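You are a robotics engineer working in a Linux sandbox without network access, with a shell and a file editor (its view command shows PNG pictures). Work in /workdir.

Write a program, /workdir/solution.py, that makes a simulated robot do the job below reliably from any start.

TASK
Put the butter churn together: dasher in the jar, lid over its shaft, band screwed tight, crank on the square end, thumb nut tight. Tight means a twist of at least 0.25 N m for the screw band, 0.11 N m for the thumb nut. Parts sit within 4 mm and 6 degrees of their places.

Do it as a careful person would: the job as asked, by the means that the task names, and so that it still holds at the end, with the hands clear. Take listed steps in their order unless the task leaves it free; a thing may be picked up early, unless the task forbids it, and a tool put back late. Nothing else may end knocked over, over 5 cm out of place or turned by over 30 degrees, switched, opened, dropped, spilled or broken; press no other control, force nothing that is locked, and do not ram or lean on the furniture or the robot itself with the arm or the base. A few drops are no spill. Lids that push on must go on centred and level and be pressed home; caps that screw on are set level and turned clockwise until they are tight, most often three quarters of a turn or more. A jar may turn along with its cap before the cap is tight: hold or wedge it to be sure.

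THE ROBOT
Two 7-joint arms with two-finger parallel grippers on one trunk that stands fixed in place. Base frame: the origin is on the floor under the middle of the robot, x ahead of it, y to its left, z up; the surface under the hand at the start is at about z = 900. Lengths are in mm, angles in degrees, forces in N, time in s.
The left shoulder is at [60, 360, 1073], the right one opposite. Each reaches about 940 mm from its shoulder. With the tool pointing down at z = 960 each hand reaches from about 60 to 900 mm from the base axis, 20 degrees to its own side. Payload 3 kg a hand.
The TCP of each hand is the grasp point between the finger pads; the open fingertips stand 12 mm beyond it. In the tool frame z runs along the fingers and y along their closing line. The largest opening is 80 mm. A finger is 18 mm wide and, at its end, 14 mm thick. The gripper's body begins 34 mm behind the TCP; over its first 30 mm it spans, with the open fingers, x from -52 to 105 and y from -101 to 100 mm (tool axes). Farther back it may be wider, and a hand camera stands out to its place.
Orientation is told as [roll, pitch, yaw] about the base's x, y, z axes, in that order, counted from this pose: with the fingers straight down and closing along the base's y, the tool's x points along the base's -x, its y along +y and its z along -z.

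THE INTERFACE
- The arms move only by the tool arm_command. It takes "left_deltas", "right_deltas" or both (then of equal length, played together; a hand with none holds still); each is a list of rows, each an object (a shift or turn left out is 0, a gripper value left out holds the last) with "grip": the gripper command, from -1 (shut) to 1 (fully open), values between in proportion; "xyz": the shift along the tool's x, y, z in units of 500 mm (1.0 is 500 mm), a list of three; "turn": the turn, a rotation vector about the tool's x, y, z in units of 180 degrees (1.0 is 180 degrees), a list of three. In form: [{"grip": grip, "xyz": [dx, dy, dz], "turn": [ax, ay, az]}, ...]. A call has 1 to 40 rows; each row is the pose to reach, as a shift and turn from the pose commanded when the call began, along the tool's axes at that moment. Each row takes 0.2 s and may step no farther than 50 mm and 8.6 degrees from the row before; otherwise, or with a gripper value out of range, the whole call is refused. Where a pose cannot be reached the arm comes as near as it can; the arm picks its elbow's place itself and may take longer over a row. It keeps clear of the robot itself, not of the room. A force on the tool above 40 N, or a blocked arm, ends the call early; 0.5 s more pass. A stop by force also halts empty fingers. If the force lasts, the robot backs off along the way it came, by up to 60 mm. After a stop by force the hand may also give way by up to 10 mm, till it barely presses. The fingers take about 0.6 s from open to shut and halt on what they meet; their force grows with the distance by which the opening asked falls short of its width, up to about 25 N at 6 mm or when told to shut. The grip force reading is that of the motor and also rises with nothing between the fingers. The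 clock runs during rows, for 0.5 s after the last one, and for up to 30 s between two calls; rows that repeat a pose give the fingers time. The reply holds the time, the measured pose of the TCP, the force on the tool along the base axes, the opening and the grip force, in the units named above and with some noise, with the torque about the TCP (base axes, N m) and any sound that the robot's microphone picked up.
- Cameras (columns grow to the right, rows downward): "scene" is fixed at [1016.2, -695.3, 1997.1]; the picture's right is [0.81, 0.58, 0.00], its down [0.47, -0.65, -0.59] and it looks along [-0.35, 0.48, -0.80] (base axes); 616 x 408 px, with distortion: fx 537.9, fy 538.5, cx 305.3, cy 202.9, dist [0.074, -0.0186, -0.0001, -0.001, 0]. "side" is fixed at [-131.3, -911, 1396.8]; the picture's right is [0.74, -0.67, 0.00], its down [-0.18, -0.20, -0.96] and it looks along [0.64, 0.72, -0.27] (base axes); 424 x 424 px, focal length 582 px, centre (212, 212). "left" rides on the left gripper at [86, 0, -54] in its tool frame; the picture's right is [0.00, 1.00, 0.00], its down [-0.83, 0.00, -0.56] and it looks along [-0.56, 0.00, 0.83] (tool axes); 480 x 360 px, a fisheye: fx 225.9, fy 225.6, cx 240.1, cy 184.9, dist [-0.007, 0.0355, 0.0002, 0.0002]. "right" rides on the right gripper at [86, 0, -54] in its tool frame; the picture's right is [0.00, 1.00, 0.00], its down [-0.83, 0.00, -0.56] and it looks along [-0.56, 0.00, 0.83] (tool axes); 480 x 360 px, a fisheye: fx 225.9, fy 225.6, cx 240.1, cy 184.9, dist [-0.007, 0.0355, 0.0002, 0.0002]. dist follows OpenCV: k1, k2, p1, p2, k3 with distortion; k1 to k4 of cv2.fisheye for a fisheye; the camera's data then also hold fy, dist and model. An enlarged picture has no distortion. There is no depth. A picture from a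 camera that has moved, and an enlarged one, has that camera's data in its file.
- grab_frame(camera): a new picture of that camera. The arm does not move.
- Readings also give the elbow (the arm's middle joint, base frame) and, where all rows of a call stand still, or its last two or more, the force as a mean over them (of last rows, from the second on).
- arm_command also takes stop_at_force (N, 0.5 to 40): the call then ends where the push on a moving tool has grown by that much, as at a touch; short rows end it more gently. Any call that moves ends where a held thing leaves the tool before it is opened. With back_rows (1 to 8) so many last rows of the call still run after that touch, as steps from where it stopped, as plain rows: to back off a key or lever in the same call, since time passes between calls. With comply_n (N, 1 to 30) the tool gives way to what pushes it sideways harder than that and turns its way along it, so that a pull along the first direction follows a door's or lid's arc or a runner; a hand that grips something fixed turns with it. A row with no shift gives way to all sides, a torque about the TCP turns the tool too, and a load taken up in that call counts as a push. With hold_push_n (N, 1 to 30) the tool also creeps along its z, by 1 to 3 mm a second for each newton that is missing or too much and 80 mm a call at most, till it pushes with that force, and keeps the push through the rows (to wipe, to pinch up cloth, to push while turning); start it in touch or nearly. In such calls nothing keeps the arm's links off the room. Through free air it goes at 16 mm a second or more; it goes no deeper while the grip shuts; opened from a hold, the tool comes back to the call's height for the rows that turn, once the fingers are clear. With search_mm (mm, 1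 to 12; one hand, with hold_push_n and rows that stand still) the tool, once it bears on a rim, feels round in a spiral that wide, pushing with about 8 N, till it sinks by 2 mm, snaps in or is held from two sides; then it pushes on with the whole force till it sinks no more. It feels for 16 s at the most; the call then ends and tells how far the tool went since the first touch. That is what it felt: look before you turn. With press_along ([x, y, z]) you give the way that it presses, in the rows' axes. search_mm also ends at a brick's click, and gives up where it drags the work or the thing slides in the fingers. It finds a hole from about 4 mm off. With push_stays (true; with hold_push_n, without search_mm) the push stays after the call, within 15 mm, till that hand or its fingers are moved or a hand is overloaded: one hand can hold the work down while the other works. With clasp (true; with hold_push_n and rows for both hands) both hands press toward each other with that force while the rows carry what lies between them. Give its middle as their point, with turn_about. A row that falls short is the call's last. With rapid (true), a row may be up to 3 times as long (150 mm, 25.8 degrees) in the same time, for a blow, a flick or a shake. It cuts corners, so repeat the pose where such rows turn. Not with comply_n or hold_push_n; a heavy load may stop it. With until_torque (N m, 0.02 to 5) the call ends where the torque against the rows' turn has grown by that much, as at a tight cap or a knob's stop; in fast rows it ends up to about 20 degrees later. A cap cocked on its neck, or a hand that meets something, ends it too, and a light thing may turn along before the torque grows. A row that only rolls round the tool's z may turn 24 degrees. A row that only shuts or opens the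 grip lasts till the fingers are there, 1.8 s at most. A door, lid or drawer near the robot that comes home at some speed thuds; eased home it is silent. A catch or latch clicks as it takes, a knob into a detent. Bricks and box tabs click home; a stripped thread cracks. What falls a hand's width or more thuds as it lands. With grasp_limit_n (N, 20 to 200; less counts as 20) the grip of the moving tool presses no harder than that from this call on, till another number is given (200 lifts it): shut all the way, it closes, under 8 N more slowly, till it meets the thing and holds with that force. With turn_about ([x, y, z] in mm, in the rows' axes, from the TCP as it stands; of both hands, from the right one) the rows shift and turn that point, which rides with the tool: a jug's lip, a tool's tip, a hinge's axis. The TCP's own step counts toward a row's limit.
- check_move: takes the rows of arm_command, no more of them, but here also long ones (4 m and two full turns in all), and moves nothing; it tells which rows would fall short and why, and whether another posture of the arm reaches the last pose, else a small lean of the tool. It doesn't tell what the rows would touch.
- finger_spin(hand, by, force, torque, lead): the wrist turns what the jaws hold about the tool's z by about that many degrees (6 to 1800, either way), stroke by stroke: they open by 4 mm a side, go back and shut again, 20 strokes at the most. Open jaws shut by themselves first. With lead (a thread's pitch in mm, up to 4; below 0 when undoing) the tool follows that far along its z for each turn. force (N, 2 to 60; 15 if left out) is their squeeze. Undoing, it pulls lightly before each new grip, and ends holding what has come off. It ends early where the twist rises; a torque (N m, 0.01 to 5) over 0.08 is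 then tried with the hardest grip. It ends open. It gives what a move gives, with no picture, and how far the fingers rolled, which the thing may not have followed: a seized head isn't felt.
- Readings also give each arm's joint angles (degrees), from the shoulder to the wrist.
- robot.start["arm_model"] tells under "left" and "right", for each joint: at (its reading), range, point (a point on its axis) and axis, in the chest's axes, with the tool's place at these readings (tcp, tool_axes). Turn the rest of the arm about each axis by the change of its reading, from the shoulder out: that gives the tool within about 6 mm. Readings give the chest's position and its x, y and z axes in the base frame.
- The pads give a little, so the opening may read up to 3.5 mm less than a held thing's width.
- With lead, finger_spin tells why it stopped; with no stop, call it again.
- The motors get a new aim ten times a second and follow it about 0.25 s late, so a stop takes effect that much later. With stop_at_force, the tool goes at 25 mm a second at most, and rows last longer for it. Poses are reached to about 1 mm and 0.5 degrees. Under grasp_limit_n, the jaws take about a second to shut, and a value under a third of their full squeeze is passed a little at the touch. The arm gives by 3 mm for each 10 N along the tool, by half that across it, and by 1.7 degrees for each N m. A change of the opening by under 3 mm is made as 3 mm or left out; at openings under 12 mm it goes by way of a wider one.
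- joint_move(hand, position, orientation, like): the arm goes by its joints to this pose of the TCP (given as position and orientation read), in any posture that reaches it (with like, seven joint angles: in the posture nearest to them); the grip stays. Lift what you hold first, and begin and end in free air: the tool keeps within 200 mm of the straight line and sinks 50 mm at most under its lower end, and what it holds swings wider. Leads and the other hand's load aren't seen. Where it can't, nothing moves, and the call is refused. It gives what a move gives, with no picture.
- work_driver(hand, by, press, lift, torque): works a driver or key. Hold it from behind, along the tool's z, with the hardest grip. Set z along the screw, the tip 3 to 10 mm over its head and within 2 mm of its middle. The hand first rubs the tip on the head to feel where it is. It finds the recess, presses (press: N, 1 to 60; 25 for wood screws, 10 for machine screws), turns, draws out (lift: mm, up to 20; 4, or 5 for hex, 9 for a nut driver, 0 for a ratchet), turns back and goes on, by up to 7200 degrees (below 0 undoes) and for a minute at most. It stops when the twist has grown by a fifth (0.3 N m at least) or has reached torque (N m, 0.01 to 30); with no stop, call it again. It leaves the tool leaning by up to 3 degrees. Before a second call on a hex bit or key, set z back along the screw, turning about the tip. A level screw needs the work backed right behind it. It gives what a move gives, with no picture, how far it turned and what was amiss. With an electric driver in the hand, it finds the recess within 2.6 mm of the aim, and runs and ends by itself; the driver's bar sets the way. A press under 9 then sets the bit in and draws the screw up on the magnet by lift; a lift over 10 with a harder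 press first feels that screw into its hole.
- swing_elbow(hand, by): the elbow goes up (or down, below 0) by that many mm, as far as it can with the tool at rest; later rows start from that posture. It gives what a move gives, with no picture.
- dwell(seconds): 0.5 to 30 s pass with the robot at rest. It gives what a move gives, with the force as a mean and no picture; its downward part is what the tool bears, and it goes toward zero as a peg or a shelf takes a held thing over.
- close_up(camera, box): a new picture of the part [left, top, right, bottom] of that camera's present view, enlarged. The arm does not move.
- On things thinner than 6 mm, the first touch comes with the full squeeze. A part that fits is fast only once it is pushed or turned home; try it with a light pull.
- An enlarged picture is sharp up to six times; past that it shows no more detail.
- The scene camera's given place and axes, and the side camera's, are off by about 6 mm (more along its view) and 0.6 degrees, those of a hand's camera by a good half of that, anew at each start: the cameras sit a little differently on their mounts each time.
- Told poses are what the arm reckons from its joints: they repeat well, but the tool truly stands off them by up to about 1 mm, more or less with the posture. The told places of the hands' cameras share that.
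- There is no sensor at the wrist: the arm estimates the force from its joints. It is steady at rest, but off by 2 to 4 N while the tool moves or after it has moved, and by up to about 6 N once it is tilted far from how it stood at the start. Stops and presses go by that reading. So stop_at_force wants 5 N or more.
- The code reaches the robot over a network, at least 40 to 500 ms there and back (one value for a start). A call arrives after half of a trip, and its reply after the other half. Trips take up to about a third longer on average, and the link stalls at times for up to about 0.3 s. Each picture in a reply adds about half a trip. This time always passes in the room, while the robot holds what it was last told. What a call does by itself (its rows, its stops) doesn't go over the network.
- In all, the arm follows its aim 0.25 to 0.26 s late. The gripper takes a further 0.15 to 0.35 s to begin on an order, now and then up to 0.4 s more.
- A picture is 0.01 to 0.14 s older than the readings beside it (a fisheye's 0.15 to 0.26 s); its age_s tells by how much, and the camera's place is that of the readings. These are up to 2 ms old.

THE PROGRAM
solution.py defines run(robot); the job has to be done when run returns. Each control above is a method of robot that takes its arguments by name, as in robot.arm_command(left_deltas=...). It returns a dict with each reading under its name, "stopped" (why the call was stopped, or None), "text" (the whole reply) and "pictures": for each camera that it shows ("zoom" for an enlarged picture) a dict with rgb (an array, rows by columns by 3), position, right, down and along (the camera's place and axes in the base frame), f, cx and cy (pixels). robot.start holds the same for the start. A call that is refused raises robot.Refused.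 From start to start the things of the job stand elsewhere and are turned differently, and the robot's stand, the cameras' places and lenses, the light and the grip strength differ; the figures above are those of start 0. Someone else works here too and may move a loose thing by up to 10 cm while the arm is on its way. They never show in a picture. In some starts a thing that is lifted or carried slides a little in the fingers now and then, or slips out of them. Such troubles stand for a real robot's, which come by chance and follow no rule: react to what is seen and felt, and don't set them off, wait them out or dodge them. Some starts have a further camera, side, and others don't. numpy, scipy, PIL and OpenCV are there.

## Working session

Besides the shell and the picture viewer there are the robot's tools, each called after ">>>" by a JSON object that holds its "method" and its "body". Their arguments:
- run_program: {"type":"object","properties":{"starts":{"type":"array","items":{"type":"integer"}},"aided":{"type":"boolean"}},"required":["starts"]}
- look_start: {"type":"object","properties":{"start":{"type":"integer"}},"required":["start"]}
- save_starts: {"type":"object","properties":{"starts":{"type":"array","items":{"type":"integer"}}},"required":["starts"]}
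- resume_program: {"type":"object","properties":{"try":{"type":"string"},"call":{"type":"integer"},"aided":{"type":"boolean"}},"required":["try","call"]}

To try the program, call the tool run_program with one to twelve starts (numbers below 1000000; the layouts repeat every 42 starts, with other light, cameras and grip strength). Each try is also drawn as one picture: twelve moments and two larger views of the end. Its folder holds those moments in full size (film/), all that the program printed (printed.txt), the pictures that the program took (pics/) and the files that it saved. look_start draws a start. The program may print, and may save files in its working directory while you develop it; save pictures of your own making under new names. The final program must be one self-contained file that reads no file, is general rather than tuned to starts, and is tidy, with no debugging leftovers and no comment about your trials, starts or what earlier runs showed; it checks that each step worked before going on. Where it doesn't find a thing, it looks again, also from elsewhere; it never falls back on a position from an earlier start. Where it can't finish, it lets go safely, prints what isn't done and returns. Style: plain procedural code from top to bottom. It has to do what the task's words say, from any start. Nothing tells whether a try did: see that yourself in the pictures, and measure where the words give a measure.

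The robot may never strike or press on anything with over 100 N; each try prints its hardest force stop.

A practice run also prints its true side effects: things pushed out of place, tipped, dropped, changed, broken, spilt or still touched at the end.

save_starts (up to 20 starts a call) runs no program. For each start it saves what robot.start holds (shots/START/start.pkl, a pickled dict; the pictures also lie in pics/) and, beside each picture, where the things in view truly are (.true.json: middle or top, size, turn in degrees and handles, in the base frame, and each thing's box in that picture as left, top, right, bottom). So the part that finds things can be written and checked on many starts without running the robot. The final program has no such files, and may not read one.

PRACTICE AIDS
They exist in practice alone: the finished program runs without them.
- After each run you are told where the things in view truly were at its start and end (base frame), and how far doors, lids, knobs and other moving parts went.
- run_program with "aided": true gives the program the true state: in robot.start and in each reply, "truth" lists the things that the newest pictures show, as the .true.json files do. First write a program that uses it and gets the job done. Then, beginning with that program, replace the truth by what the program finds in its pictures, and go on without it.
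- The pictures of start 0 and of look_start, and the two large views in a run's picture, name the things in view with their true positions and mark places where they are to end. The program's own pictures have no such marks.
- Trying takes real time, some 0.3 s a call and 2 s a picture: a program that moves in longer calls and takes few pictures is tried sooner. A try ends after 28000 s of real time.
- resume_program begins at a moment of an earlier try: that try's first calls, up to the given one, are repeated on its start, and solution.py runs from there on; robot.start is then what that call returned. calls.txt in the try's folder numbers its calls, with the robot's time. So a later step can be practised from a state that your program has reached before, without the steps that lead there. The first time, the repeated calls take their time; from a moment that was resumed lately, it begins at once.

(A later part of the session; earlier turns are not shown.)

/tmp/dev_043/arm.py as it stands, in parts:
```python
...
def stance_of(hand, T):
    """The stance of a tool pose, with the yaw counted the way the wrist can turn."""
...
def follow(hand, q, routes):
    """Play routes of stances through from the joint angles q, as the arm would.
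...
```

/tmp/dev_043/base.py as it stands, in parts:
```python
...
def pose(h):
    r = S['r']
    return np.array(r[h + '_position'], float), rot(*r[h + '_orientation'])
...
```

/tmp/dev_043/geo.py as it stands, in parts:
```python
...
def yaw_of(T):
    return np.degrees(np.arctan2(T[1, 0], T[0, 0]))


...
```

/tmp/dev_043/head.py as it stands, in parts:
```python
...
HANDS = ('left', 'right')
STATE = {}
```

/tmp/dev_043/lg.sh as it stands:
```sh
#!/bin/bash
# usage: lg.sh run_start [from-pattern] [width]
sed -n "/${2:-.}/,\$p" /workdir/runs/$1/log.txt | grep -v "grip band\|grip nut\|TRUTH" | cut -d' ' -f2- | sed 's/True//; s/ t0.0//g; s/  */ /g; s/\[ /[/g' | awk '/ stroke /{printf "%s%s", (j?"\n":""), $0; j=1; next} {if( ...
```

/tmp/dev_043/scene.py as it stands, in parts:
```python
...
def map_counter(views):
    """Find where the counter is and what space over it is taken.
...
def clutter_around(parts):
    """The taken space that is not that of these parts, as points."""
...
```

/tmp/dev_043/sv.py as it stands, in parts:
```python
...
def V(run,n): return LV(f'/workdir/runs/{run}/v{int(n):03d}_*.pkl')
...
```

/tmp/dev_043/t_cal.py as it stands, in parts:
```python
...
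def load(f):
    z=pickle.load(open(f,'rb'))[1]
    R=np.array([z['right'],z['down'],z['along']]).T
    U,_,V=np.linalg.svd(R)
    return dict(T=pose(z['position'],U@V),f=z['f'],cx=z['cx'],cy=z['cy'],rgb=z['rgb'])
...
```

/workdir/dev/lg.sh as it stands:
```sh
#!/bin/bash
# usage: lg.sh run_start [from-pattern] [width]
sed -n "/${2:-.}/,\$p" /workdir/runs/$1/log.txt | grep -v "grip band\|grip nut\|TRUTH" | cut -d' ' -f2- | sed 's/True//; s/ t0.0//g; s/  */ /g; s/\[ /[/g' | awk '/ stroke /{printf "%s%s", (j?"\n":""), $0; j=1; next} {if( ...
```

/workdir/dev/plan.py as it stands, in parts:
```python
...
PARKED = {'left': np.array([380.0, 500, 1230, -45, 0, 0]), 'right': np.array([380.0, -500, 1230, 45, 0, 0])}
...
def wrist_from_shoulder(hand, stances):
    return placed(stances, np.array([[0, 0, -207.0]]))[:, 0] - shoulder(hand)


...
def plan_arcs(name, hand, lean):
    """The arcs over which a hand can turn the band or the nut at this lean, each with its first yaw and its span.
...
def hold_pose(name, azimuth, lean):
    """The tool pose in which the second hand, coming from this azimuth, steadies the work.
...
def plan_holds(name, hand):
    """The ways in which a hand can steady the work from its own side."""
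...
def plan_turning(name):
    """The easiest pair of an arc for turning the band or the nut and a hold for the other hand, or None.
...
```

```bash
cd /workdir/dev; for s in 2 3 4 5 7 12 18 25; do echo "== $s"; grep -c SOUND ../runs/044_start$s/log.txt; ./lg.sh 044_start$s "PLAN turn nut" 170 | tail -n 11; done
```

```text
== 2
0
c427 v128 stroke 21 [-0.33 0.35 0.23 -20.59] [-1. -2. 8.] 0.16 rel 83 crank -95 19.00 [0. 0.4 1.4] o0.14 d0.02 | (755.5 17.2 1093.2 y-5.7) 0.77
c432 v130 pointer (754.2 17.4 1080.6 y-96.0 t0.2) 0.84 {-2.6 -0.6 0.7 y-1 t0}
c440 v130 stroke 45 [0.77 -0.02 0.28 -44.8 ] [1.7 -0.6 1.3] -0.15 rel 48 crank -100 20.20 [0.6 -1.1 2.1] o-0.16 d0.01
c446 v130 stroke 45 [1.17 0.48 0.08 -44.8 ] [3.9 -0.5 1.5] -0.05 rel 21 crank -101 19.00 [-2.6 -0.4 1.7] o-0.14 d0.09
c452 v130 stroke 45 [0.37 0.58 0.08 -44.71] [3.9 0.6 3.3] -0.07 rel 0 crank -100 20.30 [-1.1 0.2 1.8] o-0.17 d0.10
c458 v130 stroke 45 [1.27 -0.02 -0.62 -44.71] [3. -0.9 -1. ] 0.05 rel 338 crank -102 19.00 [-1.3 0.4 1.3] o-0.10 d0.15
c464 v130 stroke 45 [0.77 0.08 -0.32 -44.9 ] [3.1 -0.1 0.9] -0.19 rel 318 crank -100 20.20 [-0.3 1.3 0.5] o-0.29 d0.10
c470 v130 stroke 45 [1.37 0.08 0.08 -44.86] [2.7 1.2 0.6] -0.10 rel 315 crank -101 20.30 [-0.7 -1.4 1.2] o-0.21 d0.11
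c476 v130 stroke 45 [1.17 -0.12 -0.22 -44.76] [4.2 0.7 1.7] -0.14 rel 314 crank -101 20.30 [-0.8 -0.1 1.6] o-0.30 d0.16
c482 v130 stroke 45 [1.47 1.08 -0.02 -44.87] [4.9 -0.3 0.4] -0.21 rel 311 crank -102 20.20 [-0.8 0.2 1.1] o-0.18 d-0.03
c488 v130 CHECKPOINT nut_tight
== 3
0
c478 v165 stroke 160 [1. -0.19 0.21 -159.9 ] [2.1 3.2 10.3] 0.11 rel 323 crank -111 20.10 [0.3 0.4 -0.6] o0.13 d-0.02 | (515.4 209.4 1094.0 y1.6) 0.82
c483 v167 pointer (515.9 209.7 1080.2 y-111.2 t0.3) 0.90 {0.2 0.3 0.2 y-0 t0}
c491 v167 stroke 45 [-0.28 -0.67 -0.19 -44.76] [1.8 2.4 1.5] 0.12 rel 282 crank -115 19.80 [-4.2 -1.2 2.5] o0.00 d0.12
c497 v167 stroke 45 [0.02 -0.07 0.21 -44.86] [0.4 1.2 -0.6] 0.28 rel 238 crank -114 19.80 [-4.6 -0.3 1.8] o0.17 d0.11
c503 v167 stroke 45 [-0.68 0.13 0.41 -45.16] [-0.4 0.7 1.2] 0.12 rel 225 crank -110 19.00 [-2. -0.6 2.3] o0.09 d0.03
c509 v167 stroke 45 [-0.28 -0.07 0.31 -45.26] [-0.2 1.9 1.7] 0.02 rel 225 crank -111 19.00 [-3. -0.9 1.6] o0.02 d0.00
c515 v167 stroke 45 [0.12 0.33 0.01 -45.06] [-0.7 -0.6 -0.5] 0.17 rel 225 crank -112 19.00 [-2.9 -1.2 1.7] o0.17 d0.00
c521 v167 stroke 45 [-0.18 -0.27 -0.19 -45.26] [0.3 1.8 -0.4] 0.23 rel 225 crank -112 19.00 [-1.9 -0.6 1.5] o0.18 d0.05
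c527 v167 stroke 45 [-0.08 -0.17 0.31 -44.96] [0.5 1.2 1.8] 0.14 rel 225 crank -111 19.00 [-2.3 -0.8 1.6] o0.22 d-0.08
c533 v167 stroke 45 [0.12 -0.27 0.41 -44.96] [-1.4 1.9 2. ] 0.11 rel 225 crank -111 19.00 [-1.7 -0.4 1.2] o0.11 d0.00
c539 v167 CHECKPOINT nut_tight
== 4
0
c435 v140 stroke 160 [-0.05 0.9 0.22 -159.9 ] [-0.7 2.9 8.4] 0.16 rel 306 crank 112 20.00 [-1.7 -1.6 -1.6] o0.15 d0.01 | (737.7 -102.7 1095.0 y-9.5) 0.88
c440 v142 pointer (737.8 -103.3 1080.5 y112.3 t1.5) 0.91 {-0.1 -0.3 0.4 y0 t0}
c448 v142 stroke 45 [-0.11 0.01 -0.58 -44.71] [-2.4 -0.6 0.5] 0.16 rel 273 crank 109 18.80 [-0.2 0.9 1.8] o0.12 d0.04
c454 v142 stroke 45 [-0.41 -0.29 -0.48 -44.81] [-1.1 -0.1 0.2] 0.20 rel 229 crank 109 18.80 [1.4 0. 1.8] o0.05 d0.15
c460 v142 stroke 45 [0.39 -0.09 0.32 -44.91] [-0.1 1.7 0. ] 0.17 rel 224 crank 112 18.80 [-2. -2. -0.4] o0.17 d0.00
c466 v142 stroke 45 [-0.51 0.11 -0.38 -44.81] [-1.4 0.2 0.8] 0.16 rel 187 crank 108 18.80 [0.2 -1.7 -1.2] o0.08 d0.08
c472 v142 stroke 45 [-0.01 -0.29 0.42 -45.01] [-0.1 1.1 1.9] 0.16 rel 179 crank 112 18.80 [-3.4 -0.4 3.9] o0.14 d0.02
c478 v142 stroke 45 [-0.01 0.01 -0.08 -44.91] [-0.3 1.1 0.6] 0.14 rel 179 crank 112 18.80 [-1.5 -2.7 0.8] o0.10 d0.04
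c484 v142 stroke 45 [0.09 -0.19 0.02 -45.11] [-1.2 2.4 -0.2] -0.01 rel 180 crank 111 18.80 [-1. -0.2 2.6] o0.04 d-0.05
c490 v142 stroke 45 [-0.41 -0.29 -0.18 -44.91] [-0.3 2.3 -0.4] 0.04 rel 180 crank 111 18.80 [-0.1 -0.7 2.2] o0.03 d0.01
c495 v142 CHECKPOINT nut_tight
== 5
0
c541 v182 stroke 45 [-0.42 -0.53 0.56 -45.19] [-1.7 -0.4 7.4] 0.27 rel 351 crank 77 18.90 [-1.7 1.2 0. ] o0.24 d0.03 | (762.6 -68.9 1094.3 y-7.3) 0.81
c546 v184 pointer (762.1 -69.8 1081.3 y77.4 t0.6) 0.78 {0.0 -0.4 1.6 y0 t0}
c554 v184 stroke 45 [-0.86 0.96 0.26 -44.66] [-3.6 -1.1 1.3] 0.46 rel 307 crank 74 18.90 [2.5 2.5 0.4] o0.33 d0.13
c560 v184 stroke 45 [-1.66 1.06 -0.14 -44.52] [-2.6 0.5 -0.4] 0.66 rel 270 crank 72 19.60 [1.9 -0.4 0.4] o0.21 d0.45
c566 v184 stroke 45 [-1.66 1.56 0.16 -44.75] [-4.8 0.4 0. ] 0.57 rel 269 crank 73 19.60 [1.1 -0.5 -0.2] o0.29 d0.28
c572 v184 stroke 45 [-1.66 1.56 -0.04 -44.59] [-3.6 -0.9 1. ] 0.51 rel 270 crank 73 20.00 [2. -0.1 -0.3] o0.28 d0.23
c578 v184 stroke 45 [-1.76 1.16 -0.14 -44.51] [-3.6 -0.8 -0.5] 0.54 rel 270 crank 73 20.00 [2.2 0.2 1. ] o0.42 d0.12
c584 v184 stroke 45 [-2.06 1.36 0.76 -44.86] [-1.1 -1.3 2.2] 0.52 rel 269 crank 73 20.00 [1.6 0.6 0.7] o0.42 d0.10
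c590 v184 stroke 45 [-2.16 1.16 0.06 -44.81] [-3.3 -1.1 0.3] 0.51 rel 269 crank 73 20.00 [3.2 -0.3 0.4] o0.49 d0.02
c596 v184 stroke 45 [-1.46 1.26 0.06 -44.95] [-4.1 -0.6 -0.1] 0.45 rel 270 crank 73 20.00 [1.6 2. -0.2] o0.05 d0.40
c601 v184 CHECKPOINT nut_tight
== 7
0
c363 v117 stroke 126 [0.43 0.17 -1.38 -125.7 ] [-1. 0.6 7.7] 0.10 rel 211 crank -106 20.20 [0.7 -0.1 0. ] o0.10 d0.00 | (614.8 161.3 1094.2 y29.0) 0.76
c368 v119 pointer (614.7 161.6 1081.0 y-106.6 t0.4) 0.90 {0.1 -0.4 1.1 y-1 t0}
c376 v119 stroke 45 [-0.52 -0.21 -0.43 -44.92] [-0.8 0.3 -0.3] 0.04 rel 182 crank -109 18.80 [1.6 1.7 0.5] o-0.03 d0.07
c382 v119 stroke 45 [0.28 -0.31 -0.43 -44.92] [0.8 -0.7 -0.2] 0.13 rel 140 crank -110 18.80 [1.1 1.2 -0.1] o-0.02 d0.15
c388 v119 stroke 45 [-0.42 0.19 0.77 -45.32] [-0.3 -0.2 1.8] 0.02 rel 134 crank -105 18.80 [3.3 0.1 -0.4] o0.04 d-0.02
c394 v119 stroke 45 [0.08 -0.21 -0.53 -44.62] [0.6 -0.8 -0.5] 0.14 rel 98 crank -112 18.80 [0.7 1.9 -0.9] o0.00 d0.14
c400 v119 stroke 45 [-0.02 0.19 0.27 -45.22] [-1.8 1.4 0.1] 0.13 rel 90 crank -107 18.80 [2. 1.4 -0.7] o0.04 d0.09
c406 v119 stroke 45 [-0.22 -0.21 0.37 -45.32] [0.1 0.2 -0.3] 0.04 rel 89 crank -107 18.80 [2.4 1.4 -1.2] o0.02 d0.02
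c412 v119 stroke 45 [-0.22 0.09 0.17 -45.12] [-0.5 1.2 -1.4] -0.06 rel 89 crank -105 19.00 [2.1 1.5 -0.1] o-0.04 d-0.02
c418 v119 stroke 45 [-0.22 0.09 0.47 -45.22] [-1.8 0.5 1.9] 0.06 rel 87 crank -105 18.80 [2.7 0.9 0.3] o0.08 d-0.02
c423 v119 CHECKPOINT nut_tight
== 12
0
c478 v151 pointer (760.9 62.8 1080.6 y-73.5 t1.0) 0.87 {-1.0 -0.1 0.7 y-0 t0}
c481 v151 REACH right hand out of reach, approached as far as the arm can: row 3 (row 3: the arm is stretched; short by 12.0 mm and 1.0 degrees) [10.1, 25.7, 13.6, 86.2, 
c481 v151 SETBACK the right hand did not get there (out of reach)
c517 v167 survey jar 763,63 0.45
c517 v167 SETBACK there is no room to turn the nut
c552 v183 survey jar 763,63 0.46
c552 v183 SETBACK there is no room to turn the nut
c587 v199 survey jar 762,63 0.46
c587 v199 SETBACK there is no room to turn the nut
c622 v215 survey jar 762,63 0.45
c622 v215 SETBACK there is no room to turn the nut
== 18
0
c519 v160 stroke 74 [-0.34 0.83 0.33 -74.21] [-3.2 -2.9 10.6] 0.05 rel 75 crank -94 18.80 [-0.5 -2.3 1.1] o0.06 d-0.01 | (754.2 47.2 1093.4 y26.3) 0.78
c524 v162 pointer (752.6 46.7 1081.1 y-94.2 t0.6) 0.83 {-1.2 -0.4 1.2 y-0 t0}
c532 v162 stroke 45 [1.25 0.26 0.18 -44.83] [-0.4 -1.1 -0.3] 0.20 rel 35 crank -99 19.80 [-4.2 -0.9 1.3] o0.07 d0.13
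c538 v162 stroke 45 [1.95 0.86 -0.12 -44.67] [1.1 -0.2 0.4] 0.32 rel 358 crank -101 20.10 [-4.9 -0.6 1.8] o0.14 d0.18
c544 v162 stroke 45 [1.75 0.36 0.28 -44.83] [0.8 -1.3 -0.8] 0.13 rel 336 crank -100 18.80 [-4.1 -0.2 1.4] o0.01 d0.12
c550 v162 stroke 45 [1.65 0.66 0.68 -44.74] [2.6 0.5 -0.6] 0.25 rel 316 crank -100 20.10 [-5.1 -0.7 1.6] o0.10 d0.15
c556 v162 stroke 45 [2.15 1.66 0.28 -44.73] [2.2 -0.7 -0.4] 0.19 rel 314 crank -100 20.10 [-5.1 -0.3 2.1] o0.01 d0.18
c562 v162 stroke 45 [1.75 1.16 0.28 -44.59] [1.9 -0.3 -1. ] 0.50 rel 312 crank -101 20.10 [-7.2 0.5 2.2] o0.18 d0.32
c568 v162 stroke 45 [1.45 0.86 -0.12 -44.64] [1.3 0. -1. ] 0.26 rel 293 crank -100 18.80 [-5. -0.6 1.4] o0.01 d0.25
c574 v162 stroke 45 [1.75 1.06 -0.12 -44.49] [0.4 -0.9 -2.4] 0.30 rel 271 crank -100 20.10 [-5.1 -0.2 2.1] o0.01 d0.29
c580 v162 CHECKPOINT nut_tight
== 25
0
c406 v125 stroke 122 [0.17 -0.22 0.18 -121.3 ] [0.8 0.4 9. ] -0.06 rel 89 crank -112 18.90 [-0.4 -0.4 0.9] o-0.05 d-0.01 | (709.5 84.2 1094.1 y22.4) 0.82
c411 v127 pointer (709.5 84.4 1080.3 y-111.6 t0.2) 0.87 {0.5 0.0 0.3 y0 t0}
c419 v127 stroke 45 [0.39 0.45 -0.06 -44.8 ] [0.4 -0.7 1.4] 0.13 rel 47 crank -114 18.90 [-2.9 0.6 0.3] o0.06 d0.07
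c425 v127 stroke 45 [0.89 -0.05 0.14 -44.7 ] [1.7 -0.3 0.5] 0.18 rel 5 crank -115 18.90 [-3.6 0.9 -0.1] o0.03 d0.15
c431 v127 stroke 45 [-0.21 0.45 0.04 -45. ] [-0.3 0. 2.2] -0.08 rel 359 crank -110 18.90 [-1. 0.6 -0.4] o0.01 d-0.09
c437 v127 stroke 45 [-0.11 -0.15 0.74 -45.1 ] [-0.5 0.5 0.7] 0.08 rel 357 crank -110 18.90 [-0.7 0.3 -0.2] o0.04 d0.04
c443 v127 stroke 45 [1.09 0.15 -0.36 -44.6 ] [0.8 -0.1 0.3] 0.06 rel 320 crank -116 18.90 [-3.9 0.3 -0.9] o0.05 d0.01
c449 v127 stroke 45 [-0.31 -0.05 0.74 -45.1 ] [-1.2 -0.4 5.2] 0.06 rel 315 crank -112 18.90 [-0.1 -0.5 -0.3] o0.05 d0.01
c455 v127 stroke 45 [-0.11 -0.05 0.24 -45.3 ] [-2.1 -0.5 2.4] -0.13 rel 314 crank -112 18.90 [0. -0.8 0.5] o-0.03 d-0.10
c461 v127 stroke 45 [-0.31 -0.05 0.74 -45. ] [-1. 0.6 3. ] 0.02 rel 314 crank -112 18.90 [-0.4 0.2 -0.3] o0.17 d-0.15
c466 v127 CHECKPOINT nut_tight
```

```bash
cd /workdir/dev; for s in 3 5 18; do echo "== $s"; grep -B4 "SETBACK" ../runs/044_start$s/log.txt | cut -c1-220; done
```

```text
== 3
129 c73 v36 see churn (507.4 197.2 900.4 y0.0 t0.0) 0.69 {-0.6 0.2 0.4 y30 t0}
129 c73 v36 see dasher (507.2 196.5 908.2 y39.0 t0.0) 0.74 {0.2 0.5 0.9 y89 t0}
131 c75 v37 held lid [ 0.2 -0.1 -0.1 -0.   0.1  0. ] [ 0.4 -0.  -0.3  0.   0.2  0. ] 0.79 0.80 {-0.7 0.8 1.0 y-73 t0} {-0.8 0.7 0.8 y-73 t0}
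131 c76 v38 see dasher (507.2 196.5 908.5 y39.0 t0.0) 0.24 {0.2 0.5 1.3 y89 t0}
131 c76 v38 SETBACK the dasher is not where it was
--
293 c161 v71 held band [-0.1  0.   0.1  0.1  0.2  0. ] [ 0.8  0.1 -0.6 -0.  -8.2  0. ] 0.88 0.77 {-1.2 0.7 0.4 y53 t1} {-0.9 0.7 -0.4 y53 t1}
293 c162 v72 see lid (507.9 197.4 1046.2 y-1.1 t0.0) 0.77 {-0.1 0.4 1.2 y-67 t0}
295 c164 v73 held band [-0.   0.   0.   0.   0.3 -0. ] [ 0.9  0.  -0.5  0.  -9.2  0.1] 0.81 0.73 {-1.5 0.0 0.5 y53 t1} {-1.1 0.0 -0.1 y53 t1}
295 c165 v74 see lid (507.9 197.4 1046.2 y-1.1 t0.0) 0.22 {-0.1 0.4 1.2 y-67 t0}
295 c165 v74 SETBACK the lid is not where it was
== 5
98 c61 v30 CHECKPOINT dasher
98 c61 v30 PLAN lid left  3 [ 724.   83.  931. -200.  -30.] [ 760.  -70. 1075. -204.  -30.] [30. 30.]
111 c65 v31 see lid (724.5 82.9 901.3 y-0.0 t0.0) 0.93 {-0.5 0.9 1.3 y-102 t0}
115 c67 v32 see lid (724.5 82.8 900.9 y-0.0 t0.0) 0.50 {-0.5 0.8 0.9 y-102 t0}
115 c67 v32 SETBACK the lid is not where it was
--
212 c128 v58 CHECKPOINT lid
212 c128 v58 PLAN band right  13 [ 695. -225.  917.  180.  -50.] [ 760.  -71. 1059.  175.  -50.] [17. 39.]
222 c132 v59 see band (695.9 -225.8 899.7 y0.0 t0.0) 0.99 {-1.1 -0.8 -0.3 y-164 t0}
226 c134 v60 see band (695.9 -225.7 899.8 y0.0 t0.0) 0.26 {-1.1 -0.7 -0.2 y-164 t0}
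226 c134 v60 SETBACK the band is not where it was
--
270 c170 v76 PLAN band left  14 [ 695. -225.  917. -190.  -50.] [ 760.  -71. 1059. -190.  -50.] [17. 40.]
288 c174 v77 see band (696.6 -225.5 899.0 y-5.0 t0.0) 0.94 {-0.4 -0.5 -1.0 y-169 t0}
292 c176 v78 see band (696.6 -225.4 899.4 y-5.0 t0.0) 0.97 {-0.4 -0.4 -0.6 y-169 t0}
295 c178 v79 see band (696.7 -225.2 899.9 y-5.0 t0.0) 0.25 {-0.3 -0.2 -0.1 y-169 t0}
295 c178 v79 SETBACK the band is not where it was
== 18
485 c278 v85 CHECKPOINT crank
485 c278 v85 PLAN nut right  6 [ 809. -335.  917.  170.  -42.] [ 752.   47. 1114.  171.  -42.] [30. 39.]
494 c281 v86 see nut (809.9 -335.0 901.2 y5.0 t0.0) 0.79 {-0.1 0.0 1.2 y-57 t0}
498 c283 v87 see nut (809.9 -335.0 901.1 y5.0 t0.0) 0.52 {-0.1 -0.0 1.1 y-57 t0}
498 c283 v87 SETBACK the nut is not where it was
```

```bash
cd /workdir/dev; cat sv.py; python3 sv.py 044_start5 3 400 32:lid 60:band 79:band 044_start3/38:dasher 044_start3/74:lid 044_start18/87:nut
```

```text
# usage: sv.py run cols size n[:shape@part,...] ...
import sys,pickle,glob,types
A=sys.argv[1:]
src=''.join(open('/workdir/dev/'+f+'.py').read() for f in 'head geo shapes vision arm motion scene plan job'.split())
exec(open('/workdir/dev/dbg.py').read()); exec(src)
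def V(run,n): return LV(f'/workdir/runs/{run}/v{int(n):03d}_*.pkl')
if A and A[0]!='x':
    ims=[]
    for a in A[3:]:
        run=A[0]
        if '/' in a: run,a=a.split('/')
        n,*names=a.split(':'); v=V(run,n); items=[]
        for nm in (names[0].split(',') if names else []):
            if nm=='held': items.append((SHAPES[v['held'][1]],v['tool']@v['held'][2]))
            else: items.append((SHAPES[nm],v['parts'][nm]))
        im=draw(v,items,int(A[2]),1.5); cv2.putText(im,a,(5,18),0,.6,(0,255,255),2); ims.append(im)
    sheet(ims,'/workdir/v/a.png',int(A[1]))
```

View /workdir/v/a.png

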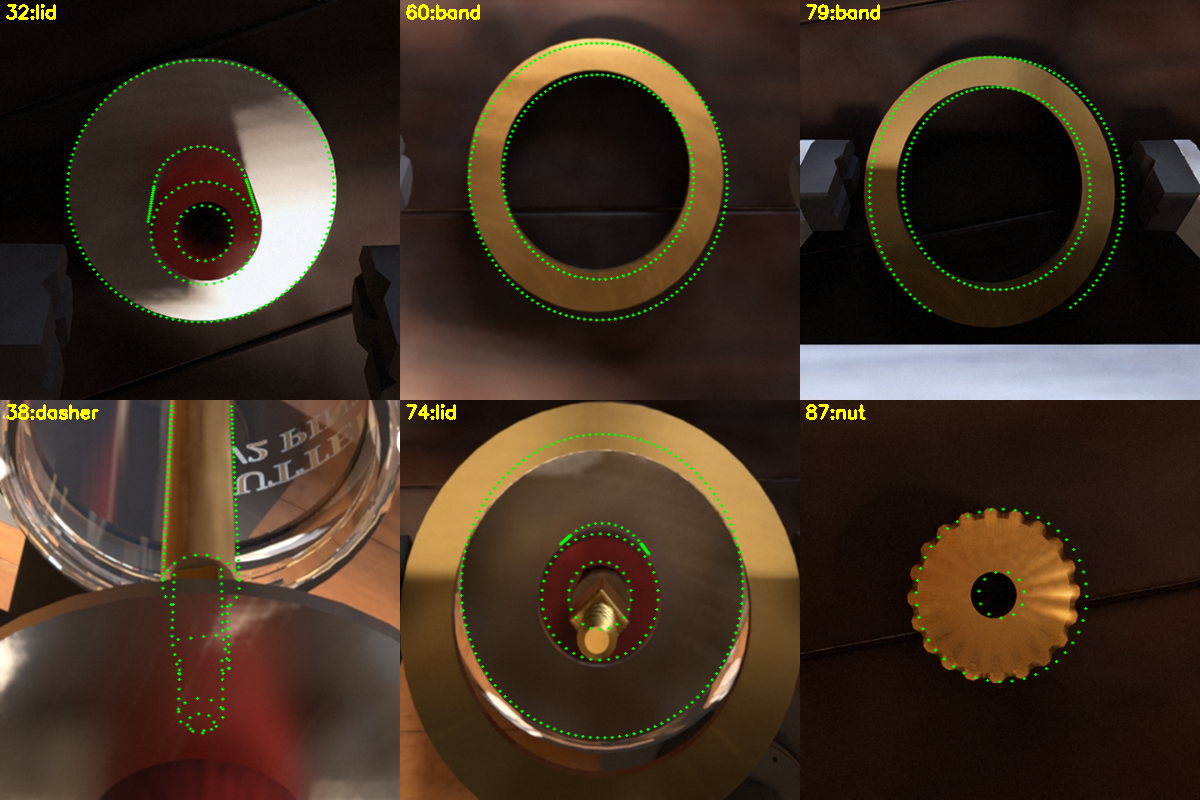

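```bash
cd /workdir/runs/044_start5; ls pics | sed -n '60,66p'; ls | head -20 | tr '\n' ' '; grep -n "^ *13[2-5]\b\|^ *17[5-9]\b" calls.txt | cut -c1-250; grep "^c13[0-4] \|^c17[3-8] " joints.txt; cat pics/$(ls pics | grep json | grep -v true | sed -n 40p)
```

```text
058_zoom.png
059_zoom.json
059_zoom.png
060_zoom.json
060_zoom.png
067_zoom.json
067_zoom.png
calls.txt film film.png joints.txt log.txt pics printed.txt solution.py state_band.pkl state_band_tight.pkl state_crank.pkl state_dasher.pkl state_lid.pkl state_nut.pkl state_nut_tight.pkl state_survey.pkl v001_z.pkl v002_survey.pkl v003_z.pkl v004_survey.pkl 132:132 222.1 s close_up
133:133 226.7 s arm_command
134:134 226.7 s close_up
135:135 228.2 s arm_command
175:175 292.7 s arm_command
176:176 292.8 s close_up
177:177 295.2 s arm_command
178:178 295.2 s close_up
179:179 296.2 s arm_command
c130 right [694.6, -226.1, 1165.5, 179.8, -50.1, 0.0] [-6.0, -1.3, 14.9, 124.0, -41.7, 10.2, -132.6]
c131 right [695.0, -225.6, 1027.1, 179.7, -50.1, -0.1] [-3.4, 12.3, 9.8, 118.9, -100.2, 6.3, -77.2]
c133 right [693.9, -225.7, 955.3, 179.8, -50.1, 0.0] [-8.0, 20.2, 16.6, 116.3, -122.7, 11.4, -56.2]
c173 left [632.0, -214.7, 1007.0, -190.1, -50.1, 0.3] [24.5, 42.3, 31.8, 83.2, -84.9, 42.7, -88.7]
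c175 left [673.0, -221.1, 947.9, -190.1, -50.1, 0.2] [26.0, 53.7, 30.0, 72.3, -88.7, 41.0, -89.7]
c177 left [694.4, -224.5, 917.3, -190.2, -50.1, -0.3] [27.7, 60.3, 28.6, 64.5, -88.8, 40.4, -91.9]
{"position": [362.7, 380.2, 1254.3], "right": [0.0057, 1.0, -0.0026], "down": [0.8271, -0.0033, 0.5621], "along": [0.5621, -0.0054, -0.8271], "f": 225.9, "cx": 240.1, "cy": 184.9, "fy": 225.6, "dist": [-0.007, 0.0355, 0.0002, 0.0002], "model": "fisheye", "age_s": 0.176}
```

```bash
cd /workdir/dev; cat > t40.py <<'F'
import sys; sys.argv=['x','x']
exec(open('sv.py').read())
import json
for run,n,c in [('044_start5',59,132),('044_start5',60,134),('044_start5',78,176),('044_start5',79,178),('044_start5',31,65),('044_start5',32,67)]:
    v=V(run,n); j=json.load(open(f'/workdir/runs/{run}/pics/{c:03d}_zoom.json'))
    print(n, np.array(j['position'])-v['T'][:3,3], np.array(j['along'])-v['T'][:3,2], j['age_s'], v['tool'][:3,3])
F
python3 t40.py; sed -n 130,134p ../runs/044_start5/calls.txt; grep "^c13[0-4] \|^c6[3-7] " ../runs/044_start5/joints.txt
```

```text
130 220.5 s arm_command
131 222.1 s arm_command
132 222.1 s close_up
133 226.7 s arm_command
134 226.7 s close_up
c63 left [723.2, 82.2, 1165.0, -199.9, -30.0, 0.1] [-0.7, 14.4, 26.0, 97.9, -12.1, 39.6, -169.7]
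c64 left [723.3, 81.7, 1040.8, -199.9, -30.0, 0.1] [-0.9, 21.7, 25.0, 106.8, -22.2, 24.6, -161.9]
c66 left [722.5, 82.8, 968.6, -199.9, -30.0, 0.1] [2.6, 27.6, 20.0, 108.6, -28.9, 16.8, -156.2]
c130 right [694.6, -226.1, 1165.5, 179.8, -50.1, 0.0] [-6.0, -1.3, 14.9, 124.0, -41.7, 10.2, -132.6]
c131 right [695.0, -225.6, 1027.1, 179.7, -50.1, -0.1] [-3.4, 12.3, 9.8, 118.9, -100.2, 6.3, -77.2]
c133 right [693.9, -225.7, 955.3, 179.8, -50.1, 0.0] [-8.0, 20.2, 16.6, 116.3, -122.7, 11.4, -56.2]Traceback (most recent call last):
  File "/workdir/dev/t40.py", line 5, in <module>
    v=V(run,n); j=json.load(open(f'/workdir/runs/{run}/pics/{c:03d}_zoom.json'))
                            ~~~~^^^^^^^^^^^^^^^^^^^^^^^^^^^^^^^^^^^^^^^^^^^^^^^
FileNotFoundError: [Errno 2] No such file or directory: '/workdir/runs/044_start5/pics/132_zoom.json'
```

```bash
cd /workdir/dev; ls ../runs/044_start5/pics | grep png | tr '\n' ' ' | cut -c1-1500; ls ../runs/044_start5/pics | wc -l; grep -n "close_up\|'zoom'" e*.py xp.py | head -5
```

```text
000_left.png 000_right.png 000_scene.png 000_side.png 002_zoom.png 003_left.png 004_zoom.png 005_right.png 007_left.png 008_right.png 011_left.png 012_right.png 014_left.png 015_right.png 018_left.png 019_right.png 021_left.png 022_right.png 025_left.png 026_right.png 028_left.png 029_right.png 039_zoom.png 042_zoom.png 044_zoom.png 051_zoom.png 052_zoom.png 053_zoom.png 055_zoom.png 058_zoom.png 059_zoom.png 060_zoom.png 067_zoom.png 069_zoom.png 078_zoom.png 081_zoom.png 088_scene.png 090_left.png 091_right.png 093_left.png 094_right.png 097_left.png 098_right.png 100_left.png 101_right.png 103_left.png 104_right.png 107_left.png 108_right.png 110_left.png 111_right.png 113_left.png 114_right.png 126_zoom.png 128_zoom.png 130_zoom.png 136_zoom.png 137_zoom.png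 139_zoom.png 142_zoom.png 143_zoom.png 148_zoom.png 150_zoom.png 156_zoom.png 158_zoom.png 165_scene.png 167_left.png 168_right.png 170_left.png 171_right.png 173_left.png 174_right.png 176_left.png 177_right.png 180_left.png 181_right.png 183_left.png 184_right.png 186_left.png 187_right.png 189_left.png 190_right.png 202_zoom.png 204_zoom.png 206_zoom.png 213_scene.png 215_left.png 216_right.png 218_left.png 219_right.png 221_left.png 222_right.png 224_left.png 225_right.png 227_left.png 228_right.png 231_left.png 232_right.png 234_left.png 235_right.png 237_left.png 238_right.png 248_zoom.png 250_zoom.png 252_zoom.png 257_zoom.png 258_zoom.png 261_zoom.png 263_zoom.png 264_zoom.png 266_zoom.png 267_zoom.png 271_zoo
384
e1.py:4:    r = call('close_up', camera=h, box=[int(max(0,u[0]-w)), int(max(0,u[1]-w)), int(min(480,u[0]+w)), int(min(360,u[1]+w))])
e1.py:5:    z = r['pictures']['zoom']
e2.py:5:    r = call('close_up', camera=h, box=[int(max(0,u[0]-w)), int(max(0,u[1]-w)), int(min(480,u[0]+w)), int(min(360,u[1]+w))])
e2.py:6:    z = r['pictures']['zoom']
```

```bash
cd /workdir/dev; cat > t40.py <<'F'
import sys; sys.argv=['x','x']
exec(open('sv.py').read())
import json
for run,ns in [('044_start5',(59,60,78,79,31,32)),('044_start18',(86,87))]:
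  zs=sorted(glob.glob(f'/workdir/runs/{run}/pics/*_zoom.png')); vs=sorted(glob.glob(f'/workdir/runs/{run}/v*_z.pkl'))
  for n in ns:
    k=[i for i,f in enumerate(vs) if f'v{n:03d}' in f][0]
    v=V(run,n); j=json.load(open(zs[k][:-3]+'json'))
    print(n, zs[k][-12:], np.array(j['position'])-v['T'][:3,3], np.array(j['along'])-v['T'][:3,2], j['age_s'], v['tool'][:3,3])
F
python3 t40.py
```

```text
59 156_zoom.png [-2.54 -4.37  0.13] [0. 0. 0.] 0.184 [ 695.  -225.6 1027.1]
60 158_zoom.png [-2.34 -3.79  0.03] [0. 0. 0.] 0.17 [ 693.9 -225.7  955.3]
78 204_zoom.png [-1.63 -4.65  1.32] [ 0. -0.  0.] 0.186 [ 673.  -221.1  947.9]
79 206_zoom.png [-1.52 -4.88  1.4 ] [-0.  0. -0.] 0.167 [ 694.4 -224.5  917.3]
31 078_zoom.png [-1.52 -4.37  1.44] [0. 0. 0.] 0.166 [ 723.3   81.7 1040.8]
32 081_zoom.png [-1.62 -4.47  1.44] [ 0.  0. -0.] 0.182 [722.5  82.8 968.6]
86 321_zoom.png [ 0.36 -0.3  -4.32] [0. 0. 0.] 0.206 [ 746.5 -323.7 1007.3]
87 323_zoom.png [ 0.39 -0.27 -3.77] [0. 0. 0.] 0.208 [ 786.1 -331.1  948.3]
```

```bash
cd /workdir/dev; grep "PLAN turn" ../runs/044_start*/log.txt | cut -c9-120; cat > t41.py <<'F'
import sys; sys.argv=['x','x']
exec(open('sv.py').read())
STATE.update(pickle.load(open('/workdir/runs/044_start12/state_nut.pkl','rb')))
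print({k:(v[:3,3].round(1),round(yaw_of(v))) for k,v in STATE['parts'].items()}, len(STATE['clutter']), STATE['postures'])
p=plan_turning('nut'); print(p)
v=V('044_start12',183)
STATE['parts']=v['parts']
print({k:(v[:3,3].round(1),round(yaw_of(v))) for k,v in STATE['parts'].items()})
print(plan_turning('nut'))
for h in HANDS:
    print(h,[ (a['lean'],a['yaw'],a['span']) for l in (0,10,18,26) for a in plan_arcs('nut',h,l)], [(a['azimuth'],a['lean']) for a in plan_holds('nut',h)])
F
python3 t41.py; tail -n 22 ../runs/044_start12/joints.txt | head -8
```

```text
044_start12/log.txt:273 c154 v70 PLAN turn band left -50 110.00 40 -110 82 195
044_start12/log.txt:549 c309 v107 PLAN turn nut left 26 40.00 140 -80 75 28
044_start18/log.txt:224 c131 v55 PLAN turn band left -50 110.00 40 -100 82 190
044_start18/log.txt:600 c355 v118 PLAN turn nut left 26 30.00 130 -90 75 38
044_start2/log.txt:224 c116 v52 PLAN turn band right -50 -80.00 40 90 82 190
044_start2/log.txt:528 c279 v90 PLAN turn nut left 26 30.00 130 -90 75 38
044_start25/log.txt:212 c111 v52 PLAN turn band left -50 110.00 60 -110 82 190
044_start25/log.txt:532 c266 v89 PLAN turn nut left 0 -60.00 160 -110 75 23
044_start3/log.txt:418 c235 v102 PLAN turn band left -50 80.00 140 -110 82 190
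044_start3/log.txt:673 c354 v133 PLAN turn nut left 0 -30.00 160 -110 75 23
044_start4/log.txt:293 c157 v70 PLAN turn band right -50 -70.00 60 100 82 190
044_start4/log.txt:584 c302 v106 PLAN turn nut right 0 220.00 160 110 75 23
044_start5/log.txt:389 c242 v107 PLAN turn band right -50 -70.00 60 100 82 190
044_start5/log.txt:655 c393 v144 PLAN turn nut right 26 90.00 150 80 75 8
044_start7/log.txt:198 c112 v52 PLAN turn band left -50 110.00 120 -110 82 190
044_start7/log.txt:444 c231 v83 PLAN turn nut left 0 -40.00 160 -110 75 23
{'dasher': (array([763. ,  66.1, 907.6]), -45), 'lid': (array([ 763. ,   66.1, 1045.7]), -12), 'band': (array([ 763. ,   66.1, 1037.4]), 9), 'crank': (array([ 763. ,   66.1, 1080.3]), 49), 'nut': (array([ 763. ,   66.1, 1098.8]), -5), 'jar': (array([763. ,  66.1, 901.1]), -5)} 32442 {'left': array([-25.3, -37.6,   1.1, 130.3,   0.9,  87.1, -69.3]), 'right': array([-19.9, -37.2,  -2. , 130.5,  -2.2,  86.9, -66.4])}
({'hand': 'left', 'lean': 26, 'yaw': np.float64(40.0), 'span': np.int64(140), 'cost': np.float64(23.25290608530519), 'high': array([ 754.55,   69.46, 1184.38,   40.  ,   26.  ,    0.  ])}, {'hand': 'right', 'azimuth': -80, 'lean': 75, 'high': array([ 766.99,  -75.15, 1226.  ,  100.  ,   75.  ,    0.  ]), 'cost': np.float64(5.211812929205966), 'lead': 28})
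{'dasher': (array([762.8,  63.3, 907.6]), -45), 'lid': (array([ 762.8,   63.3, 1045.7]), -12), 'band': (array([ 762.8,   63.3, 1037.4]), 9), 'crank': (array([ 762.8,   63.3, 1080.6]), -73), 'nut': (array([ 762.8,   63.3, 1094.1]), -5), 'jar': (array([762.8,  63.3, 901. ]), 5)}
({'hand': 'left', 'lean': 26, 'yaw': np.float64(40.0), 'span': np.int64(140), 'cost': np.float64(23.09230315243531), 'high': array([ 755.01,   66.33, 1179.7 ,   40.  ,   26.  ,    0.  ])}, {'hand': 'right', 'azimuth': -80, 'lean': 75, 'high': array([ 767.3 ,  -77.81, 1226.  ,  100.  ,   75.  ,    0.  ]), 'cost': np.float64(6.380992879794523), 'lead': 28})
left [(10, np.float64(-60.0), np.int64(40)), (10, np.float64(-50.0), np.int64(50)), (10, np.float64(-40.0), np.int64(60)), (10, np.float64(-30.0), np.int64(70)), (10, np.float64(-20.0), np.int64(80)), (10, np.float64(-10.0), np.int64(90)), (10, np.float64(0.0), np.int64(100)), (10, np.float64(10.0), np.int64(110)), (10, np.float64(20.0), np.int64(120)), (18, np.float64(-70.0), np.int64(40)), (18, np.float64(-60.0), np.int64(50)), (18, np.float64(-50.0), np.int64(50)), (18, np.float64(-40.0), np.int64(60)), (18, np.float64(-30.0), np.int64(70)), (18, np.float64(-20.0), np.int64(80)), (18, np.float64(-10.0), np.int64(90)), (18, np.float64(0.0), np.int64(100)), (18, np.float64(10.0), np.int64(110)), (18, np.float64(20.0), np.int64(120)), (18, np.float64(30.0), np.int64(130)), (18, np.float64(40.0), np.int64(140)), (26, np.float64(-70.0), np.int64(40)), (26, np.float64(-60.0), np.int64(50)), (26, np.float64(-50.0), np.int64(60)), (26, np.float64(-40.0), np.int64(60)), (26, np.float64(-30.0), np.int64(70)), (26, np.float64(-20.0), np.int64(80)), (26, np.float64(-10.0), np.int64(90)), (26, np.float64(0.0), np.int64(100)), (26, np.float64(10.0), np.int64(110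)), (26, np.float64(20.0), np.int64(120)), (26, np.float64(30.0), np.int64(130)), (26, np.float64(40.0), np.int64(140)), (26, np.float64(50.0), np.int64(160))] [(80, 75), (80, 62), (90, 75), (90, 62), (100, 75), (100, 62), (110, 75), (110, 62), (120, 75), (120, 62), (130, 75), (130, 62), (140, 75), (140, 62), (150, 62), (160, 62), (170, 62)]
right [(26, np.float64(20.0), np.int64(40)), (26, np.float64(30.0), np.int64(50)), (26, np.float64(40.0), np.int64(60)), (26, np.float64(50.0), np.int64(70)), (26, np.float64(60.0), np.int64(80))] [(-80, 75), (-80, 62), (-90, 75), (-90, 62), (-100, 75), (-100, 62), (-110, 75), (-110, 62), (-120, 75), (-120, 62), (-130, 75), (-130, 62), (-140, 75), (-140, 62), (-160, 62), (-170, 75), (-170, 62)]
c596 left [449.8, 381.0, 1201.1, -0.2, 0.1, -0.1] [-29.1, -33.1, 20.0, 129.4, 10.9, 82.1, -13.9]
c596 right [449.8, -380.5, 1201.2, 0.2, 0.1, -0.1] [-29.2, -33.1, 20.1, 129.4, 10.9, 82.1, -13.7]
c599 left [659.7, 380.0, 1201.0, -0.2, -0.2, 0.0] [-27.7, 8.0, 28.0, 90.3, -3.8, 82.8, 0.5]
c599 right [660.5, -380.4, 1201.1, 0.2, -0.0, -0.1] [-27.8, 8.0, 28.2, 90.3, -3.9, 82.6, 0.5]
c602 left [659.7, 159.5, 1200.7, -0.2, -0.2, 0.1] [-13.2, 16.7, 38.2, 81.3, -10.3, 85.7, 24.5]
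c602 right [660.7, -160.4, 1200.9, 0.0, -0.0, 0.0] [-10.5, 16.1, 34.7, 81.3, -9.2, 85.4, 23.9]
c605 left [699.9, 329.6, 1200.8, -110.2, -15.0, -0.2] [-29.2, 16.1, 43.1, 84.3, -26.1, 82.7, -94.5]
c605 right [700.3, -330.2, 1201.4, 109.9, -15.2, 0.0] [-31.5, 16.7, 46.1, 84.4, -27.3, 82.8, -93.6]
```

```bash
cd /workdir/dev; grep "^c47[5-9] \|^c48[0-6] " ../runs/044_start12/joints.txt; grep REACH ../runs/044_start*/log.txt | cut -c1-420; cat >> t41.py <<'F'
STATE.update(pickle.load(open('/workdir/runs/044_start12/state_nut.pkl','rb')))
STATE['parts']=V('044_start12',151)['parts']
hold, start = (stance_of('right', np.array([hold_pose('nut', -73,75) @ pose([0, 0, -back])])) for back in (0, 85))
high=p[1]['high'][None]
print(hold,start,high)
print(follow('right',STATE['postures']['right'],np.stack([PARKED['right'][None],high,start,hold],1)))
print([np.linalg.norm(wrist_from_shoulder('right',x)) for x in (high,start,hold)])
F
python3 t41.py | tail -n 6
```

```text
c475 left [761.7, 62.8, 1101.6, 39.7, 25.8, 0.4] [34.6, 34.8, -9.5, 69.0, -20.0, 67.8, 73.3]
c477 left [761.6, 63.0, 1171.1, 39.6, 25.8, 0.5] [34.3, 36.0, -9.4, 57.1, -18.7, 77.8, 69.4]
c479 left [761.0, 64.1, 1110.6, -45.6, 26.2, 0.1] [10.1, 25.7, 13.6, 86.1, 6.5, 44.9, -28.0]
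c480 right [767.2, -74.4, 1225.8, 99.7, 75.0, 0.3] [5.2, 40.6, 2.6, 56.9, 73.0, 90.5, -97.8]
c481 right [796.3, -74.3, 1143.5, 106.5, 75.0, -1.1] [4.3, 66.4, 6.2, 24.5, 69.0, 98.0, -93.2]
c482 left [761.0, 64.2, 1110.1, -45.6, 26.2, 0.1] [10.1, 25.7, 13.6, 86.1, 6.5, 44.9, -28.0]
c483 right [796.2, -74.0, 1143.8, 106.6, 75.0, -1.2] [4.3, 66.4, 6.2, 24.5, 69.1, 98.0, -93.3]
c484 right [381.5, -500.0, 1230.4, 45.0, -0.2, 0.2] [-15.3, -37.2, -5.8, 129.9, -3.5, 87.5, -64.7]
c485 left [380.1, 499.8, 1231.2, -45.1, -0.0, 0.1] [24.1, -46.5, -31.0, 128.9, -22.0, 92.9, -44.6]
c486 left [380.9, 500.1, 1229.1, -45.2, -0.2, 0.1] [-22.1, -37.3, -1.0, 130.4, -0.8, 87.0, -68.0]
../runs/044_start12/log.txt:923 c481 v151 REACH right hand out of reach, approached as far as the arm can: row 3 (row 3: the arm is stretched; short by 12.0 mm and 1.0 degrees) [10.1, 25.7, 13.6, 86.2, 6.5, 44.9, -28.0] [4.3, 66.4, 6.2, 24.5, 69.0, 98.0, -93.2]
right [(26, np.float64(20.0), np.int64(40)), (26, np.float64(30.0), np.int64(50)), (26, np.float64(40.0), np.int64(60)), (26, np.float64(50.0), np.int64(70)), (26, np.float64(60.0), np.int64(80))] [(-80, 75), (-80, 62), (-90, 75), (-90, 62), (-100, 75), (-100, 62), (-110, 75), (-110, 62), (-120, 75), (-120, 62), (-130, 75), (-130, 62), (-140, 75), (-140, 62), (-160, 62), (-170, 75), (-170, 62)]
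[[ 778.91    6.74 1110.75  107.     75.      0.  ]] [[ 802.91  -71.78 1132.75  107.     75.      0.  ]] [[ 766.99  -75.15 1226.    100.     75.      0.  ]]
(array([[[  5.23,  40.56,   2.57,  56.99,  73.11,  90.56, -97.94],
        [  4.49,  60.31,   4.1 ,  36.16,  69.93,  97.86, -98.86],
        [ 12.06,  77.84,   0.74,   9.17,  74.36,  95.42, -88.36]]]), array([[ 20.99, -22.49, -38.28]]))
[np.float64(774.9999999999999), np.float64(815.2081797034498), np.float64(802.2358681506691)]
```

```bash
cd /workdir/dev; cat > t42.py <<'F'
import sys; sys.argv=['x','x']
exec(open('sv.py').read())
import matplotlib
F
cat > t42.py <<'F'
import sys; sys.argv=['x','x']
exec(open('sv.py').read())
STATE.update(pickle.load(open('/workdir/runs/044_start12/state_nut.pkl','rb')))
old=STATE['clutter']
views=[V('044_start12',n) for n in range(152,168)]
STATE['parts']=V('044_start12',183)['parts']
map_counter(views); new=clutter_around(STATE['parts'])
ims=[]
for c in (old,new):
    im=np.zeros((800,1280,3),np.uint8)
    for p in c[np.argsort(c[:,2])]:
        h=(p[2]-900)/230
        cv2.circle(im,(int(640-p[1]),int(1120-p[0])),4,(int(255*(1-h)),int(80+100*h),int(255*h)),-1)
    j=STATE['parts']['jar'][:3,3]; cv2.circle(im,(int(640-j[1]),int(1120-j[0])),47,(255,255,255),1)
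    ims.append(cv2.resize(im,None,fx=.6,fy=.6))
cv2.imwrite('/workdir/v/a.png',np.vstack(ims))
F
python3 t42.py
```

```text
(no output)
```

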